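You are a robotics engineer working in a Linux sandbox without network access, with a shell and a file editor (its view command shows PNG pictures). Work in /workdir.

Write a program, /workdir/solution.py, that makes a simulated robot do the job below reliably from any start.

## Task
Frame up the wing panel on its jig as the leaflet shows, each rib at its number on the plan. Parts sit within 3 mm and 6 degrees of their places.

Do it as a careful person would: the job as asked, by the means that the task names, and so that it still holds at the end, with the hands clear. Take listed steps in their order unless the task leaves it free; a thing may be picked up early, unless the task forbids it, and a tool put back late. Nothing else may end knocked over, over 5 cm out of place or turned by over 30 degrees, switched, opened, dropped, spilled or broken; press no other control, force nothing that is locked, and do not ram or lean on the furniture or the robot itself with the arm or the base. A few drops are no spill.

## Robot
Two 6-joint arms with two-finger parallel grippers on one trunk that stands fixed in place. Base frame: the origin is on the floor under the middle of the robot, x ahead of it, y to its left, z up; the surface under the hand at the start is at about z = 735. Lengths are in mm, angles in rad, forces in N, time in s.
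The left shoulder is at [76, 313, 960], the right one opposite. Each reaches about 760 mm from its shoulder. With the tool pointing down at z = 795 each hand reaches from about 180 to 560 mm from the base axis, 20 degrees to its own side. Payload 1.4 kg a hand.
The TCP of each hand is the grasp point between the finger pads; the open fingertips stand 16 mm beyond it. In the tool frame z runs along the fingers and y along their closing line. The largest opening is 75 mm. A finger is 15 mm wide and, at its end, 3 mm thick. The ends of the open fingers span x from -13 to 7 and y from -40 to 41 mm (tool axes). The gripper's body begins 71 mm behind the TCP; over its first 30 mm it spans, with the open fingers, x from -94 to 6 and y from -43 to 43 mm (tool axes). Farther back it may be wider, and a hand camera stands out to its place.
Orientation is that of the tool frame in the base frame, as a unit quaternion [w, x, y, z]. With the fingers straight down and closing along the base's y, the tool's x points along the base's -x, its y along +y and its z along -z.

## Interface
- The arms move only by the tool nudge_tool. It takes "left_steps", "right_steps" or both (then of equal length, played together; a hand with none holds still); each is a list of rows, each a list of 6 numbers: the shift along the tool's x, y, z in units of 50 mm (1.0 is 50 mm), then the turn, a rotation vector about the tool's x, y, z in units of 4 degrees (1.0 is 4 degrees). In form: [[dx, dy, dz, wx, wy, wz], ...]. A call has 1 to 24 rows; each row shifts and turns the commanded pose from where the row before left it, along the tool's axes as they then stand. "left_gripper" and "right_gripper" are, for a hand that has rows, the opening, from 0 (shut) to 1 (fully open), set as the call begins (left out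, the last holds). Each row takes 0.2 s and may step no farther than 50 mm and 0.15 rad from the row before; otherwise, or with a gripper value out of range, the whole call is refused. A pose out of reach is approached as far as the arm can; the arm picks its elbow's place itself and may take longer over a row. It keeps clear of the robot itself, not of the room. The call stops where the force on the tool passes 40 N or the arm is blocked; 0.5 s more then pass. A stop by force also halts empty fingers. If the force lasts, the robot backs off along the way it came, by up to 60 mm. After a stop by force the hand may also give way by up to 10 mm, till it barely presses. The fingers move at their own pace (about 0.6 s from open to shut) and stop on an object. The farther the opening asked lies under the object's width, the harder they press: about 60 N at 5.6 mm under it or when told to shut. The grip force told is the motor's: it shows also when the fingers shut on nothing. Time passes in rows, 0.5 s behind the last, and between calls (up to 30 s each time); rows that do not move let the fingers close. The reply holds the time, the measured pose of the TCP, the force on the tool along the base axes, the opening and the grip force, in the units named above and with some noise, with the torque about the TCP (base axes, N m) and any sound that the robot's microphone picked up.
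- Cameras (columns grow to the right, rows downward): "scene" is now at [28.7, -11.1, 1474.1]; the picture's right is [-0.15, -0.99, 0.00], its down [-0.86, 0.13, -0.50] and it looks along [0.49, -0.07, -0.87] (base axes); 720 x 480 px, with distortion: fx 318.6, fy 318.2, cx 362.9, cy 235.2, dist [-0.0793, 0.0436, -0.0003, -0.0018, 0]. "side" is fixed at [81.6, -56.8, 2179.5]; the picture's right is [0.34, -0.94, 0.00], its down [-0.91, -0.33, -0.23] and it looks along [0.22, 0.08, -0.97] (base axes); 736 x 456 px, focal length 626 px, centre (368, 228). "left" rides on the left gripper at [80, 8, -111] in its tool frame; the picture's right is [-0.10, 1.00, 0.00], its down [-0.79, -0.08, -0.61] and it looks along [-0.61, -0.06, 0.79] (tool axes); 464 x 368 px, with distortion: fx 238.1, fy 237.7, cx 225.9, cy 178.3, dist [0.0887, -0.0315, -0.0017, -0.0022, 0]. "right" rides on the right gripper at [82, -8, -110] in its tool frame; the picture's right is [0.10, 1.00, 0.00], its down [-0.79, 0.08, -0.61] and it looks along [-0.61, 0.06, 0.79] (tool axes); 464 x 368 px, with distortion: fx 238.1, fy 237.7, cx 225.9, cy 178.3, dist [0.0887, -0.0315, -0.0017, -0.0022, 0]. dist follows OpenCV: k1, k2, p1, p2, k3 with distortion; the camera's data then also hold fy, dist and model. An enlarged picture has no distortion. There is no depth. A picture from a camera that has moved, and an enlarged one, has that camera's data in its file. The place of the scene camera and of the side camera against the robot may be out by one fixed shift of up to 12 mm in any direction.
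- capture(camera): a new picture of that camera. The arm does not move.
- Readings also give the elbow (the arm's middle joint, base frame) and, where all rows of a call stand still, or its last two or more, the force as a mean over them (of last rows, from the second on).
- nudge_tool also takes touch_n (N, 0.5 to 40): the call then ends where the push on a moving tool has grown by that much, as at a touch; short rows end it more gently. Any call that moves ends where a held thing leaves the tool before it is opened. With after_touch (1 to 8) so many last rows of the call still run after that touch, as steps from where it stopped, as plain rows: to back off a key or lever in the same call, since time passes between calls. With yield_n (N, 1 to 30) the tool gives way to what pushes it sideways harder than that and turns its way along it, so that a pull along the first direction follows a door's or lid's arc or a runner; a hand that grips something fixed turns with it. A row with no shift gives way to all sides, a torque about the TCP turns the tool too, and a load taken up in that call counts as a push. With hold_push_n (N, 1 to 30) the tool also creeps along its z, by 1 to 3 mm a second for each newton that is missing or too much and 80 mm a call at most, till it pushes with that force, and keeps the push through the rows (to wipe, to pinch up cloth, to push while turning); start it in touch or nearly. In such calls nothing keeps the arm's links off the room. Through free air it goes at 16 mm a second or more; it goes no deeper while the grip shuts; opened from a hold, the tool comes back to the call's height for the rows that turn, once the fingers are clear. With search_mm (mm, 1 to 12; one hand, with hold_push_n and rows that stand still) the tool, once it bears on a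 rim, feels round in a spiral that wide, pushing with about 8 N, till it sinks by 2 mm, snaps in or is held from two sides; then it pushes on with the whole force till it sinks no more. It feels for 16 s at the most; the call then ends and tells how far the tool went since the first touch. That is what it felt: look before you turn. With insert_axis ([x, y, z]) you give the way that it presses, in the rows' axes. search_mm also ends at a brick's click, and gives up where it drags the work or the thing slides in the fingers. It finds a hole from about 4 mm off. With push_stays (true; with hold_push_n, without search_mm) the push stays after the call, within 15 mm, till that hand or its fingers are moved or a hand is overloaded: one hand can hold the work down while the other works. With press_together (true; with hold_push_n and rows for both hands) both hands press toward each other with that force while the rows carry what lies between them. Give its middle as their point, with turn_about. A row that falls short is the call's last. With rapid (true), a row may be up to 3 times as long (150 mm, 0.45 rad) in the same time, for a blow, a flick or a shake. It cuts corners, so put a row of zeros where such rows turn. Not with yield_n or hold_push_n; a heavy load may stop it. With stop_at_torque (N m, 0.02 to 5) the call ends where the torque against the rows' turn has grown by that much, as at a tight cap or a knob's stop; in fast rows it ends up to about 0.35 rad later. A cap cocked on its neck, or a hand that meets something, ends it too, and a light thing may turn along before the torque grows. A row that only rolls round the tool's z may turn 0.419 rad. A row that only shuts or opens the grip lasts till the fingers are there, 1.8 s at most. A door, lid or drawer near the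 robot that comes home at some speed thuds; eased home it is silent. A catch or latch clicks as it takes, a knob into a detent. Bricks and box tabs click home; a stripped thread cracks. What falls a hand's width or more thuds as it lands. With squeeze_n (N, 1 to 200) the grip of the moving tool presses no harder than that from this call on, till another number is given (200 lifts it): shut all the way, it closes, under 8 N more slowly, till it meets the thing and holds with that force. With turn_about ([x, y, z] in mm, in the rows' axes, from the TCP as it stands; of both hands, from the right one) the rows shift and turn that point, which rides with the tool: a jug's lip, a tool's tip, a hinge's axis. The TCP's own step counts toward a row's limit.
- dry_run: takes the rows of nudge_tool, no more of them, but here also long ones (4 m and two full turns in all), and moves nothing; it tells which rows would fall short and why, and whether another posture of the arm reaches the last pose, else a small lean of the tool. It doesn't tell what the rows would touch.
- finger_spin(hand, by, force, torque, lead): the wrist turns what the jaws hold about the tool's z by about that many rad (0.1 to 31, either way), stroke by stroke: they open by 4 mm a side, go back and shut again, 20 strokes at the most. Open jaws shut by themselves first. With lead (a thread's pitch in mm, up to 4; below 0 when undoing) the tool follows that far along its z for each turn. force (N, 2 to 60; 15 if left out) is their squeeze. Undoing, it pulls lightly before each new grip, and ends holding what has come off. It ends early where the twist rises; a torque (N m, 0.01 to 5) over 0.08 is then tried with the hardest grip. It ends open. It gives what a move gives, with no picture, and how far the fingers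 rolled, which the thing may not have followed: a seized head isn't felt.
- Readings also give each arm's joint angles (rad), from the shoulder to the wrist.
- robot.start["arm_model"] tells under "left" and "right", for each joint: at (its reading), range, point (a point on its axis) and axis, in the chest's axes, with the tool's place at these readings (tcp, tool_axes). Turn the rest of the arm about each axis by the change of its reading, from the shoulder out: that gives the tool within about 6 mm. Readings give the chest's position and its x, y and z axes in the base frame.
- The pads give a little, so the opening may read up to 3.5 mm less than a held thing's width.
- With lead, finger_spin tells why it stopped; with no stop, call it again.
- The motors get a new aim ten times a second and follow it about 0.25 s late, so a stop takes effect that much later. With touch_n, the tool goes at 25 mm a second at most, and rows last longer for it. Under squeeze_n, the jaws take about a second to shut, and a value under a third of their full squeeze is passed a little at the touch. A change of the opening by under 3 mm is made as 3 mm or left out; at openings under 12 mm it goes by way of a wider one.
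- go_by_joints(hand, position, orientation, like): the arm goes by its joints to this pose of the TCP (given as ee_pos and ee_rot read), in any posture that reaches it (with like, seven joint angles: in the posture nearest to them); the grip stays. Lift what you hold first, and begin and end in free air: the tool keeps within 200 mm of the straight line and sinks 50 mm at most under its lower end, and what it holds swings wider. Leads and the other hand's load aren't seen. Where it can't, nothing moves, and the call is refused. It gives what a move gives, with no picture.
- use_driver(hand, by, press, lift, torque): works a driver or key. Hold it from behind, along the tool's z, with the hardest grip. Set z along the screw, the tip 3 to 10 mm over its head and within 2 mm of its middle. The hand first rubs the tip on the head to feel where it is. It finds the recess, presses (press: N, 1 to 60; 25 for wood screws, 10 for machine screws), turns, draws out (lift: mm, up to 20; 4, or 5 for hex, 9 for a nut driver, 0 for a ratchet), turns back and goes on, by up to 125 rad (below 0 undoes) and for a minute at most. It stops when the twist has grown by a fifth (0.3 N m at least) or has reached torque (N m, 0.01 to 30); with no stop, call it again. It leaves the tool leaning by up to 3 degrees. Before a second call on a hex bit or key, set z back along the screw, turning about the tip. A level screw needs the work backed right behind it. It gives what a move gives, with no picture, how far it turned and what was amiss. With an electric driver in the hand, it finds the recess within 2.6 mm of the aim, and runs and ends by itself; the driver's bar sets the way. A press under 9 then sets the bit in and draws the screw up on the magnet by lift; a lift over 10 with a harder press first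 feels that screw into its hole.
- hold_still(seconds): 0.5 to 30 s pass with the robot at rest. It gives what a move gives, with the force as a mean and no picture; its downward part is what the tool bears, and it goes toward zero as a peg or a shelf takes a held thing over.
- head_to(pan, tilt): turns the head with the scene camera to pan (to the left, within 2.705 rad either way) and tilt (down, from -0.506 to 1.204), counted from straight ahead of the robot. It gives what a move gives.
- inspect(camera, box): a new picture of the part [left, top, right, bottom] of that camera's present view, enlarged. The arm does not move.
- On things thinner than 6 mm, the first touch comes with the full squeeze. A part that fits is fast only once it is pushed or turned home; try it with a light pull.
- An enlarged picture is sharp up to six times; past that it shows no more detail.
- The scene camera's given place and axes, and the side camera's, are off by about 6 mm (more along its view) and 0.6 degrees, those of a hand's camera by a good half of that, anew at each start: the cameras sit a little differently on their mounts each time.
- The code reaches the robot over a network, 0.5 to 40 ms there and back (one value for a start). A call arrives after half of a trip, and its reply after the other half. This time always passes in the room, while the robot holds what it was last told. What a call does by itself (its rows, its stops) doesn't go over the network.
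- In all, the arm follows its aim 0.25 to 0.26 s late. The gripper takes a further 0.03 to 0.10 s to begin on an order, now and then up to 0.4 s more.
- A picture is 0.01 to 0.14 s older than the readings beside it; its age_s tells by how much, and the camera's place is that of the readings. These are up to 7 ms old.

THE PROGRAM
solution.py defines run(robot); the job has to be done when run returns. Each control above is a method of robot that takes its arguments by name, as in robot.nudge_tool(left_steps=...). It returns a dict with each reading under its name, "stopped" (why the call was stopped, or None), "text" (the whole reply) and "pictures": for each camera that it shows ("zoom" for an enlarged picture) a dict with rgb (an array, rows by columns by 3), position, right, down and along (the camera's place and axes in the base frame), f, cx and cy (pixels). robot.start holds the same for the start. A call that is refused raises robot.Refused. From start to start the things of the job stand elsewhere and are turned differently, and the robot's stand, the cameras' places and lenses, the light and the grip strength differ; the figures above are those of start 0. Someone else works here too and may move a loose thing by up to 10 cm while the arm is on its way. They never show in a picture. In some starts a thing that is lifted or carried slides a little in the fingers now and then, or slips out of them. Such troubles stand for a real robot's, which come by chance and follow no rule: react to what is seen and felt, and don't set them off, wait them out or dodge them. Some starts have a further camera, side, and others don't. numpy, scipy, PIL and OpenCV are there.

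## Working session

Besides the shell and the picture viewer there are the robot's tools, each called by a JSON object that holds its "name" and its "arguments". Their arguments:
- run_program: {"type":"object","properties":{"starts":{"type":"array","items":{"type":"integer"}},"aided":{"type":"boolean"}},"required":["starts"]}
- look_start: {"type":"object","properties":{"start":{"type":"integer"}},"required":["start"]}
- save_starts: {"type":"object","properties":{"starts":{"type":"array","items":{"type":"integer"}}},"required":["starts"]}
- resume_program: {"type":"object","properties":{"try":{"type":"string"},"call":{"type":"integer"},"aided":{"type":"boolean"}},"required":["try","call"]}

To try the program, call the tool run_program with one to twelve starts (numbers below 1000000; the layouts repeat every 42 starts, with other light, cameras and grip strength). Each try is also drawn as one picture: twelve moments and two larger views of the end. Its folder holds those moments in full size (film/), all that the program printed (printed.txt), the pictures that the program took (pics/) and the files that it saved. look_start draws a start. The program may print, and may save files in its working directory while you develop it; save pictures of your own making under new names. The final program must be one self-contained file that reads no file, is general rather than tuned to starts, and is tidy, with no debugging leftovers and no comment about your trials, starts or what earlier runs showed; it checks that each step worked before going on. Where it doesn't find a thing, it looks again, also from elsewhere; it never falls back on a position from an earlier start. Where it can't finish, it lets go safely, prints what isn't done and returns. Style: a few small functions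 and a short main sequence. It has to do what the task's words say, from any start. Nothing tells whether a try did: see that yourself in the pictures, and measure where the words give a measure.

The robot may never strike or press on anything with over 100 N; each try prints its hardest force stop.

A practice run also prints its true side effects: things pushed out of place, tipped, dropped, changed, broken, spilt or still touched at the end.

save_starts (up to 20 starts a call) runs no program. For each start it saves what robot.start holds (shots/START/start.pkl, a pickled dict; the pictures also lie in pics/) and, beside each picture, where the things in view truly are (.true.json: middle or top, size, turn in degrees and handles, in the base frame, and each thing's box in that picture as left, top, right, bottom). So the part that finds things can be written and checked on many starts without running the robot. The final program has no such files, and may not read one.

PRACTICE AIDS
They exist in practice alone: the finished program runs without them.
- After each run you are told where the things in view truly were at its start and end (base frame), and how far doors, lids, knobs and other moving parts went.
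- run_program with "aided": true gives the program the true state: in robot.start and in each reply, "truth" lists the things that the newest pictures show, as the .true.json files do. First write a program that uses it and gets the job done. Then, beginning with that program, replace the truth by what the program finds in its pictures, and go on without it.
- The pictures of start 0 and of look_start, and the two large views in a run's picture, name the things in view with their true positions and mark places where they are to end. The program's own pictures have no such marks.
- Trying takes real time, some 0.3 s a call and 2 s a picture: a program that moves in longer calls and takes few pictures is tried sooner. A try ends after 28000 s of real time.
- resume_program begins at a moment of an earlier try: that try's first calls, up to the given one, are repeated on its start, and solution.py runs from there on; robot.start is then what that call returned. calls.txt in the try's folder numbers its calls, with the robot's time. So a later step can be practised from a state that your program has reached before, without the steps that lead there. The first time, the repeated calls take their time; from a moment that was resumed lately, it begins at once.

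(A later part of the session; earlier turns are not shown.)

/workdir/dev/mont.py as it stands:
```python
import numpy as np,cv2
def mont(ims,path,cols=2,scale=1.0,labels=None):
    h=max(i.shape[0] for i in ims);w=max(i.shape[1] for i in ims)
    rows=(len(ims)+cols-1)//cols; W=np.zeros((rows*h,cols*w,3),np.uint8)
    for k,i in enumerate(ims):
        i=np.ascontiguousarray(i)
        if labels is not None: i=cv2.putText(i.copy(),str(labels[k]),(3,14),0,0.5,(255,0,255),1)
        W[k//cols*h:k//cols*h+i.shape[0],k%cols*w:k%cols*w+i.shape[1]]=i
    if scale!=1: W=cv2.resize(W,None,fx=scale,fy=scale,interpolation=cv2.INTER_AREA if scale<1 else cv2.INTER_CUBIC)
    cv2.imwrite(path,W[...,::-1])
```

```bash
cd /workdir; ls runs | tail -20; cat dev/t17.py; cat dev/vf.py; cat dev/t13.py; grep -n -B3 -A8 "STOPPED" runs/028_start11/printed.txt | cut -c1-260 | head -60
```

```text
015_start12
016_start12
017_start12
018_start12
018_start5
019_start0
020_start0
021_start0
022_start0
023_start0
024_start0
025_start0
026_start0
027_start0
028_start1
028_start11
028_start14
028_start2
028_start5
028_start8
from vf import *
for run,tag in (('028_start5','spar_web'),):
    bench,start=pickle.load(open('../runs/%s/dbg/%s.pkl'%(run,tag),'rb'))
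    a=bench.arms[0]; print(a.q,a.aim,a.reply['left_joint angles'],start['arm_model']['left']['range'])
import re
for s in (1,2,5,8,11,14):
    ns=re.findall(r'(?:sight top spar|top spar 0\.).*\[f(\d+)\]',open('../runs/028_start%d/printed.txt'%s).read())[-3:]
    for n in ns:
        v,t,o,p,sp=load('028_start%d/'%s,n); row=[]
        for look in (ORANGE,(-0.2,0.8,-0.1),(0,0.75,-0.1),WOOD):
            t[0][0].looks[:]=look
            f=Fit(v,t,o,p,sp); row.append('%.2f %d %s'%(f.support,f.count,deg(twist(inv(p)@f.move@p))[:3]))
        print(s,n,' | '.join(row))
"""vf.py RUN n n n ... : refit and draw"""
import sys,pickle,glob
sys.path.insert(0,'/workdir/dev')
from whole import *
from devlog import overlay
from mont import mont
def load(run,n):
    d=glob.glob('/workdir/runs/%s*'%run)[0]
    vs,things,others,pivot,spread=pickle.load(open('%s/dbg/f%s.pkl'%(d,n),'rb'))
    views=[View(dict(rgb=rgb,f=f,cx=c[0]+.5,cy=c[1]+.5),pose) for rgb,pose,f,c in vs]
    return views,things,others,pivot,spread
if __name__=='__main__':
    ims=[];lab=[]; s=1.0; cols=3
    for n in sys.argv[2:]:
        if n[0]=='s': s=float(n[1:]); continue
        if n[0]=='c': cols=int(n[1:]); continue
        raw=n[0]=='r'; a=load(sys.argv[1],n.lstrip('r'))
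        if raw: o=[cv2.resize((255*(v.rgb/255)**.8).astype(np.uint8),None,fx=s,fy=s,interpolation=cv2.INTER_CUBIC) for v in a[0]]
        else:
            f=Fit(*a); print(n,'%.2f'%f.support,f.count,deg(twist(inv(a[3])@f.move@a[3]))); o=overlay(f,s)
        ims+=o; lab+=[n]*len(o)
    mont(ims,'/workdir/pics/m.png',min(cols,len(ims)),labels=lab)
# plans and viewpoints for all layouts
from vf import *
import devlog, whole, time
bench,start=pickle.load(open('../runs/024_start0/dbg/leading_edge.pkl','rb'))
whole.note=lambda *a,**k:None
store=[p.pose for p in bench.parts]; K=kit(); store[12]=store[12]@frame(turn=np.pi*Z)
for jx,jy in [(393,-120),(393,-70),(393,80),(443,-120),(443,-70),(443,-20),(443,30),(493,-70),(493,-20),(493,30),(493,80),(493,-120)]:
    for a in bench.arms: a.base=frame((-jx,-jy,-763)); a.errors*=0; a.local=np.eye(4)
    out=[]; t=time.time(); bench.stands=lambda p:(frame((-135-15*(p.width>30),y-jy,-16),yaw*DEG*Z)@frame(-p.middle*(1,1,0)) for y in (0,50,-50,-250,250,-300) for yaw in (90,-90))
    for p,s in zip(K,store):
        p.pose=s; txt=''
        try:
            for k in range(3):
                arm,grip,goal=plan(bench,p)
                tp=twist(inv(grip)@DOWN); fd=inv(grip)[:3,2]
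                txt+='%s%d/%d'%(arm.side[0],np.degrees(np.arcsin(abs(fd[0]))).round(),np.degrees(np.arctan2(abs(fd[1]),-fd[2])).round())
                if goal is p.place: viewpoints(bench.other(arm),p,gripped(p,grip)); break
                p.pose=goal; txt+='>'
        except Trouble as e: txt+='!'+str(e)[-14:]
        out.append(txt)
    print(jx,jy,' '.join(out),'%.0fs'%(time.time()-t),flush=True)
565-   register 0.88 348 [ 0.03  2.11 -4.21  0.88 -0.13 -0.07] [f229]
566-  locate 0.88 155 [ 0.02  0.02 -0.    0.16 -0.01  0.02] doubt [0.25 0.07 0.28 0.19 0.1  0.11] [f230]
567-      settle 1 1.27 [0.81 1.51 0.39 0.11 0.14 0.03] 
568:        STOPPED stopped in row 1 (right hand): the force on the tool passed its limit at 40 N (the readings are from after the stop); the commanded pose is now the measured one
569-SHORT ['stops so far: 1, the hardest at 40 N', 'stopped in row 1 (right hand): the force on the tool passed its limit at 40 N (the readings are from after the stop); the commanded pose is now the measured one'] 
570-rib W7: the right arm stopped in row 1 (right hand): the force on the tool passed its limit at 40 N (the readings are from after the stop); the commanded pose is now the measured one
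571-jig [0.24 0.87] [ 0.28 -0.41  0.    0.   -0.   -0.  ] [f231]
572-parts
573- [[0.   0.   0.62 0.  ]
574- [0.   0.22 0.87 0.62]
575- [0.   0.35 0.64 0.84]
576- [0.89 0.   0.   0.  ]
```

```bash
cd /workdir; ls runs/028_start1/ runs/028_start1/dbg | head -30; df -h /workdir | tail -1; du -sh runs; nproc; free -g
```

```text
runs/028_start1/:
calls.txt
dbg
film
film.png
pics
printed.txt
solution.py
whole_copy.txt

runs/028_start1/dbg:
f1.pkl
f10.pkl
f100.pkl
f101.pkl
f102.pkl
f103.pkl
f104.pkl
f105.pkl
f106.pkl
f107.pkl
f108.pkl
f109.pkl
f11.pkl
f110.pkl
f111.pkl
f112.pkl
f113.pkl
f114.pkl
f115.pkl
/dev/vda        252G  7.1G   75G   9% /
4.9G	runs
2
               total        used        free      shared  buff/cache   available
Mem:               3           0           3           0           0           3
Swap:              0           0           0
```

```bash
cd /workdir/dev; sed -i "s|d=glob.glob('/workdir/runs/%s\*'%run)\[0\]|d=sorted(glob.glob('/workdir/runs/%s*'%run.rstrip('/')),key=len)[0]|" vf.py; time python3 t17.py; sed -n 555,600p ../runs/028_start11/printed.txt | cut -c1-200
```

```text
[0.39 1.05 0.92 1.21 1.58 1.89] [0.38 1.06 0.93 1.19 1.58 1.92] [0.386, 1.052, 0.0, 0.923, 1.206, 1.578, 1.894] [[-2.58309, 3.01942], [-1.53589, 2.05949], [0.0, 0.0], [0.03491, 3.05433], [-1.53589, 1.53589], [0.03491, 3.10669], [-2.05949, 2.05949]]
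1 194 0.56 126 [ 0.24 -0.04 -0.12] | 0.56 120 [ 0.32 -0.14 -0.19] | 0.57 128 [ 0.24 -0.08 -0.11] | 0.57 126 [ 0.16  0.07 -0.2 ]
1 198 0.69 134 [ 0.35  0.62 -0.4 ] | 0.69 143 [ 0.4   0.61 -0.54] | 0.71 156 [ 0.32  0.6  -0.4 ] | 0.77 131 [ 0.53  0.56 -0.62]
1 202 0.57 154 [-0.14  0.22 -0.26] | 0.57 158 [-0.24  0.22 -0.12] | 0.59 171 [-0.31  0.17 -0.02] | 0.68 162 [ 0.08  0.13 -0.28]
2 177 0.56 109 [-0.46  0.11  1.04] | 0.55 100 [-0.53  0.23  1.89] | 0.60 120 [-0.57  0.26  1.76] | 0.65 79 [-0.55  0.19  1.41]
2 181 0.47 94 [-1.43  0.13 -1.39] | 0.58 106 [-1.56  0.17 -1.45] | 0.62 140 [-2.06  0.01 -1.28] | 0.87 125 [-1.8  -0.03 -1.06]
2 185 0.43 117 [ 0.29  0.23 -0.08] | 0.52 146 [0.32 0.11 0.2 ] | 0.54 175 [0.31 0.02 0.26] | 0.72 168 [ 0.03 -0.06  0.37]
5 212 0.58 148 [-0.52 -0.11  1.04] | 0.57 139 [-0.51 -0.02  0.9 ] | 0.61 149 [-0.52 -0.05  0.87] | 0.62 127 [-0.54  0.05  0.92]
5 216 0.63 133 [0.99 0.19 0.18] | 0.63 139 [1.03 0.19 0.16] | 0.64 150 [0.87 0.2  0.24] | 0.72 134 [ 1.03  0.28 -0.07]
5 220 0.54 151 [0.02 0.03 0.01] | 0.55 162 [ 0.08  0.01 -0.19] | 0.55 166 [ 0.03  0.01 -0.21] | 0.60 152 [ 0.19  0.09 -0.12]
8 219 0.49 89 [0.49 0.16 2.27] | 0.56 97 [ 0.4  -0.05  2.76] | 0.55 113 [0.43 0.76 4.12] | 0.62 93 [0.41 0.26 3.02]
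8 223 0.38 63 [-0.    0.1  -0.75] | 0.51 86 [-1.23 -0.07 -1.08] | 0.58 122 [-1.24 -0.13 -0.99] | 0.73 118 [-1.26 -0.12 -0.79]
8 227 0.32 75 [-1.07  0.11  1.11] | 0.44 127 [-0.47  0.31  0.2 ] | 0.50 166 [-0.41  0.31  0.17] | 0.65 157 [-0.4   0.33  0.17]
11 285 0.59 144 [ 0.29 -0.13 -0.44] | 0.59 149 [ 0.37 -0.07 -0.44] | 0.59 157 [ 0.39 -0.05 -0.49] | 0.61 143 [ 0.36 -0.03 -0.45]
11 289 0.67 149 [0.62 0.1  0.26] | 0.69 149 [0.49 0.11 0.46] | 0.66 158 [0.49 0.13 0.44] | 0.77 139 [ 1.08  0.07 -0.14]
11 293 0.59 154 [-0.37  0.12  0.26] | 0.58 154 [-0.35  0.16  0.27] | 0.59 170 [-0.29  0.17  0.19] | 0.67 157 [ 0.28  0.17 -0.15]
14 175 0.60 148 [-0.2   0.28  1.08] | 0.59 147 [-0.23  0.29  1.07] | 0.61 133 [-0.17  0.27  1.1 ] | 0.61 111 [-0.24  0.3   1.08]
14 179 0.67 147 [ 1.04 -0.05 -0.38] | 0.68 152 [ 1.07 -0.06 -0.39] | 0.67 155 [ 1.04 -0.04 -0.37] | 0.68 141 [-6.3  -0.08 -0.6 ]
14 183 0.57 155 [0.1  0.23 0.03] | 0.57 159 [0.17 0.22 0.04] | 0.59 167 [0.05 0.2  0.18] | 0.69 155 [ 0.28  0.2  -0.04]
  at [ 0.57 -0.46  0.09  0.06  0.21  0.07] true [-14. -35.  10. -90.   1.]
  down off 0.57 0.23 rest 0 
   register 0.80 333 [-1.37 -1.66  1.32  0.23  0.24  0.09] [f226]
   register 0.82 1028 [-0.22 -0.42  0.37 -0.    0.11  0.14] [f227]
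  sight rib W6 0.74 189 moved [-0.93  0.33 -0.29 -0.94 -0.18  0.1 ] doubt [0.08 0.04 0.04 0.2  0.08 0.09] [f228]
  at [-0.34 -0.3  -0.21 -0.88  0.02  0.17] true [-15. -35.  10. -90.   0.]
PLACED rib W6 True 0.41 0.28 
== checkpoint rib W7 calls 676 robot time 1515.2 real 2492 cpu 178
plan rib W7 5.00 right [ 11.31   0.    26.04   0.   -15.     0.  ] [-34.5 -80.    0.    0.    0.    0. ] 
      settle 1 2.31 [ 0.77  3.09 -0.08  0.31 -0.45  0.17] 
   register 0.88 348 [ 0.03  2.11 -4.21  0.88 -0.13 -0.07] [f229]
  locate 0.88 155 [ 0.02  0.02 -0.    0.16 -0.01  0.02] doubt [0.25 0.07 0.28 0.19 0.1  0.11] [f230]
      settle 1 1.27 [0.81 1.51 0.39 0.11 0.14 0.03] 
        STOPPED stopped in row 1 (right hand): the force on the tool passed its limit at 40 N (the readings are from after the stop); the commanded pose is now the measured one
SHORT ['stops so far: 1, the hardest at 40 N', 'stopped in row 1 (right hand): the force on the tool passed its limit at 40 N (the readings are from after the stop); the commanded pose is now the meas
rib W7: the right arm stopped in row 1 (right hand): the force on the tool passed its limit at 40 N (the readings are from after the stop); the commanded pose is now the measured one
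jig [0.24 0.87] [ 0.28 -0.41  0.    0.   -0.   -0.  ] [f231]
parts
 [[0.   0.   0.62 0.  ]
 [0.   0.22 0.87 0.62]
 [0.   0.35 0.64 0.84]
 [0.89 0.   0.   0.  ]
 [0.   0.9  0.31 0.31]] 
rib W8 0.87 [ 23.52 377.64 -15.87   0.1    0.06 -89.83] 
rib W9 0.84 [135.55 377.92 -15.97   0.06   0.05 -89.76] 
top spar 0.89 [-165.51    0.28   -4.89   -0.08    0.01  -89.95] 
tip block 0.90 [ 119.65 -311.72  -16.34   -0.07   -0.07   86.12] 
rib W7: the rib W7 is not found
jig [0.24 0.87] [ 0. -0.  0.  0. -0. -0.] [f232]
parts
 [[0.   0.   0.63 0.  ]
 [0.   0.28 0.87 0.64]
 [0.   0.37 0.63 0.85]
 [0.89 0.   0.   0.  ]
 [0.   0.9  0.32 0.31]] 
rib W8 0.87 [ 23.54 377.7  -15.91   0.16   0.06 -89.81] 
rib W9 0.85 [135.56 377.88 -16.01   0.08   0.01 -89.79] 
top spar 0.89 [-165.51    0.29   -4.87   -0.08    0.01  -89.94] 
tip block 0.90 [ 119.63 -311.71  -16.35   -0.06   -0.06   86.11] 
rib W7: the rib W7 is not found
jig [0.24 0.87] [ 0. -0.  0. -0. -0.  0.] [f233]
parts
 [[0.   0.   0.62 0.  ]
 [0.   0.21 0.87 0.64]
 [0.   0.3  0.64 0.85]
 [0.89 0.   0.   0.  ]
real	0m22.710s
user	0m35.112s
sys	0m1.342s
```

```bash
cd /workdir/dev; python3 vf.py 028_start14 r179 179 s1.3 c3
```

```text
179 0.68 146 [ 1.05 -0.04 -0.34  0.25  0.68 -0.15]
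```

View /workdir/pics/m.png

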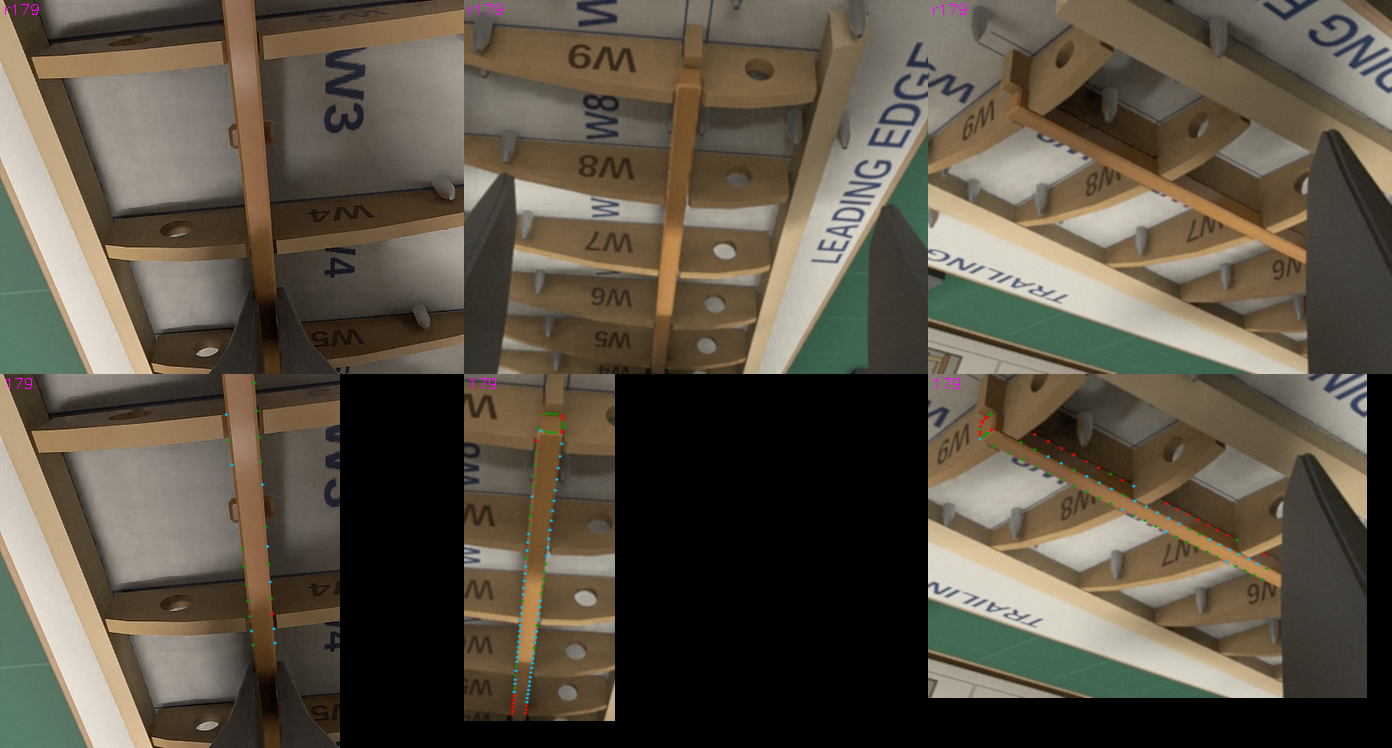

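```bash
cd /workdir; grep -n -B4 -A4 "SHORT" runs/028_start{14,5,2,8,1}/printed.txt | cut -c1-520 | head -70
```

```text
runs/028_start14/printed.txt-418-  at [ 0.73 -0.1  -0.27 -0.65 -0.13  0.17] true [ -18. -170.    9.  -90.    0.]
runs/028_start14/printed.txt-419-PLACED rib W9 True 0.74 0.36 
runs/028_start14/printed.txt-420-== checkpoint top spar calls 440 robot time 982.8 real 1734 cpu 123
runs/028_start14/printed.txt-421-plan top spar 0.00 left [-20.9    0.    16.57   0.    -5.     0.  ] [-34.5   11.7   15.08   0.91   0.91 -90.  ] 
runs/028_start14/printed.txt:422:SHORT ["left hand out of reach, approached as far as the arm can: row 8 (row 8: the arm would meet the robot's body; short by 6.0 mm and 0.0 rad)"] 
runs/028_start14/printed.txt-423-top spar: the left arm fell short
runs/028_start14/printed.txt-424-jig [0.3  0.85] [ 0.22  0.09 -0.01  0.   -0.    0.  ] [f169]
runs/028_start14/printed.txt-425-parts
runs/028_start14/printed.txt-426- [[0.72 0.  ]
--
runs/028_start5/printed.txt-179-  at [ 5.17  3.08 10.18  0.55 -1.3   0.63] true [ 51. -10.  11. -93.   2.]
runs/028_start5/printed.txt-180-  down off 7.30 10.22 rest 2.48 
runs/028_start5/printed.txt-181-trailing edge: the trailing edge does not go in
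runs/028_start5/printed.txt-182-      settle 16 39.83 [-18.51 -10.66  23.36  -3.33   3.66  -5.19] 
runs/028_start5/printed.txt:183:SHORT ['left hand out of reach, approached as far as the arm can: row 1 (row 1: joint 6 at its end (1 is at the shoulder); short by 15.0 mm and 0.07 rad)'] 
runs/028_start5/printed.txt-184-the left arm fell short
runs/028_start5/printed.txt-185-== checkpoint spar web calls 262 robot time 608.1 real 961 cpu 68
runs/028_start5/printed.txt-186-plan spar web 0.00 left [-13.9    0.    20.07   0.    -5.     0.  ] [-34.5    9.9    0.     0.     0.   -90.01] 
runs/028_start5/printed.txt-187-        TRUTH trailing edge strip [512.  71. 805. -91.  12.] change [ 6.  1.  8.  2. -1.]
--
runs/028_start5/printed.txt-291-        TRUTH slotted spar web [358.  89. 772. -90.   2.] change [0. 0. 0. 0. 2.]
runs/028_start5/printed.txt-292-      settle 3 2.74 [-0.53 -1.86 -3.95 -0.76 -0.2   0.2 ] 
runs/028_start5/printed.txt-293-   register 0.72 716 [-3.84 -9.    0.4   0.33  0.07 -1.36] [f112]
runs/028_start5/printed.txt-294-        STOPPED stopped in row 12 (left hand): the arm was blocked (arm near the other arm); the commanded pose is now the measured one
runs/028_start5/printed.txt:295:SHORT ['stops so far: 1', 'stopped in row 12 (left hand): the arm was blocked (arm near the other arm); the commanded pose is now the measured one'] 
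runs/028_start5/printed.txt-296-rib W3: the left arm stopped in row 12 (left hand): the arm was blocked (arm near the other arm); the commanded pose is now the measured one
runs/028_start5/printed.txt-297-        TRUTH slotted spar web [358.  89. 772. -90.   0.] change [ 0.  0.  0.  0. -2.]
runs/028_start5/printed.txt-298-      settle 13 2.99 [ 1.09 -2.47 -0.53 -0.21  0.43 -0.4 ] 
runs/028_start5/printed.txt-299-      lower [ 2.43  1.45  5.14  0.31 -0.31 -0.2 ] [ 1.4 -2.6  8.9] 
--
runs/028_start8/printed.txt-609-        TRUTH rib3 [485.  30. 774. -91.   0.] change [ 2. -1.  0. -1.  0.]
runs/028_start8/printed.txt-610-        TRUTH rib4 [484. -15. 774. -90.   0.] change [ 2. -1.  0.  0.  0.]
runs/028_start8/printed.txt-611-        TRUTH rib6 [ 481. -105.  773.  -90.    0.] change [ 2. -1.  0.  0.  0.]
runs/028_start8/printed.txt-612-        TRUTH top spar [461. -58. 781. -90.   1.] change [2. 0. 0. 0. 0.]
runs/028_start8/printed.txt:613:SHORT ["right hand out of reach, approached as far as the arm can: row 1 (row 1: the arm can't take that pose from this posture; short by 0.0 mm and 0.052 rad)"] 
runs/028_start8/printed.txt-614-tip block: the right arm fell short
runs/028_start8/printed.txt-615-      settle 2 1.58 [-1.12 -0.44 -2.92  0.05  0.08  0.11] 
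runs/028_start8/printed.txt-616-      lower [-0.66  0.47  6.79  0.33 -0.05  0.09] [ -4.8 -10.5   5.2] 
runs/028_start8/printed.txt-617-jig [0.25 0.28] [-32.7   -0.31   0.     0.    -0.    -0.01] [f233]
```

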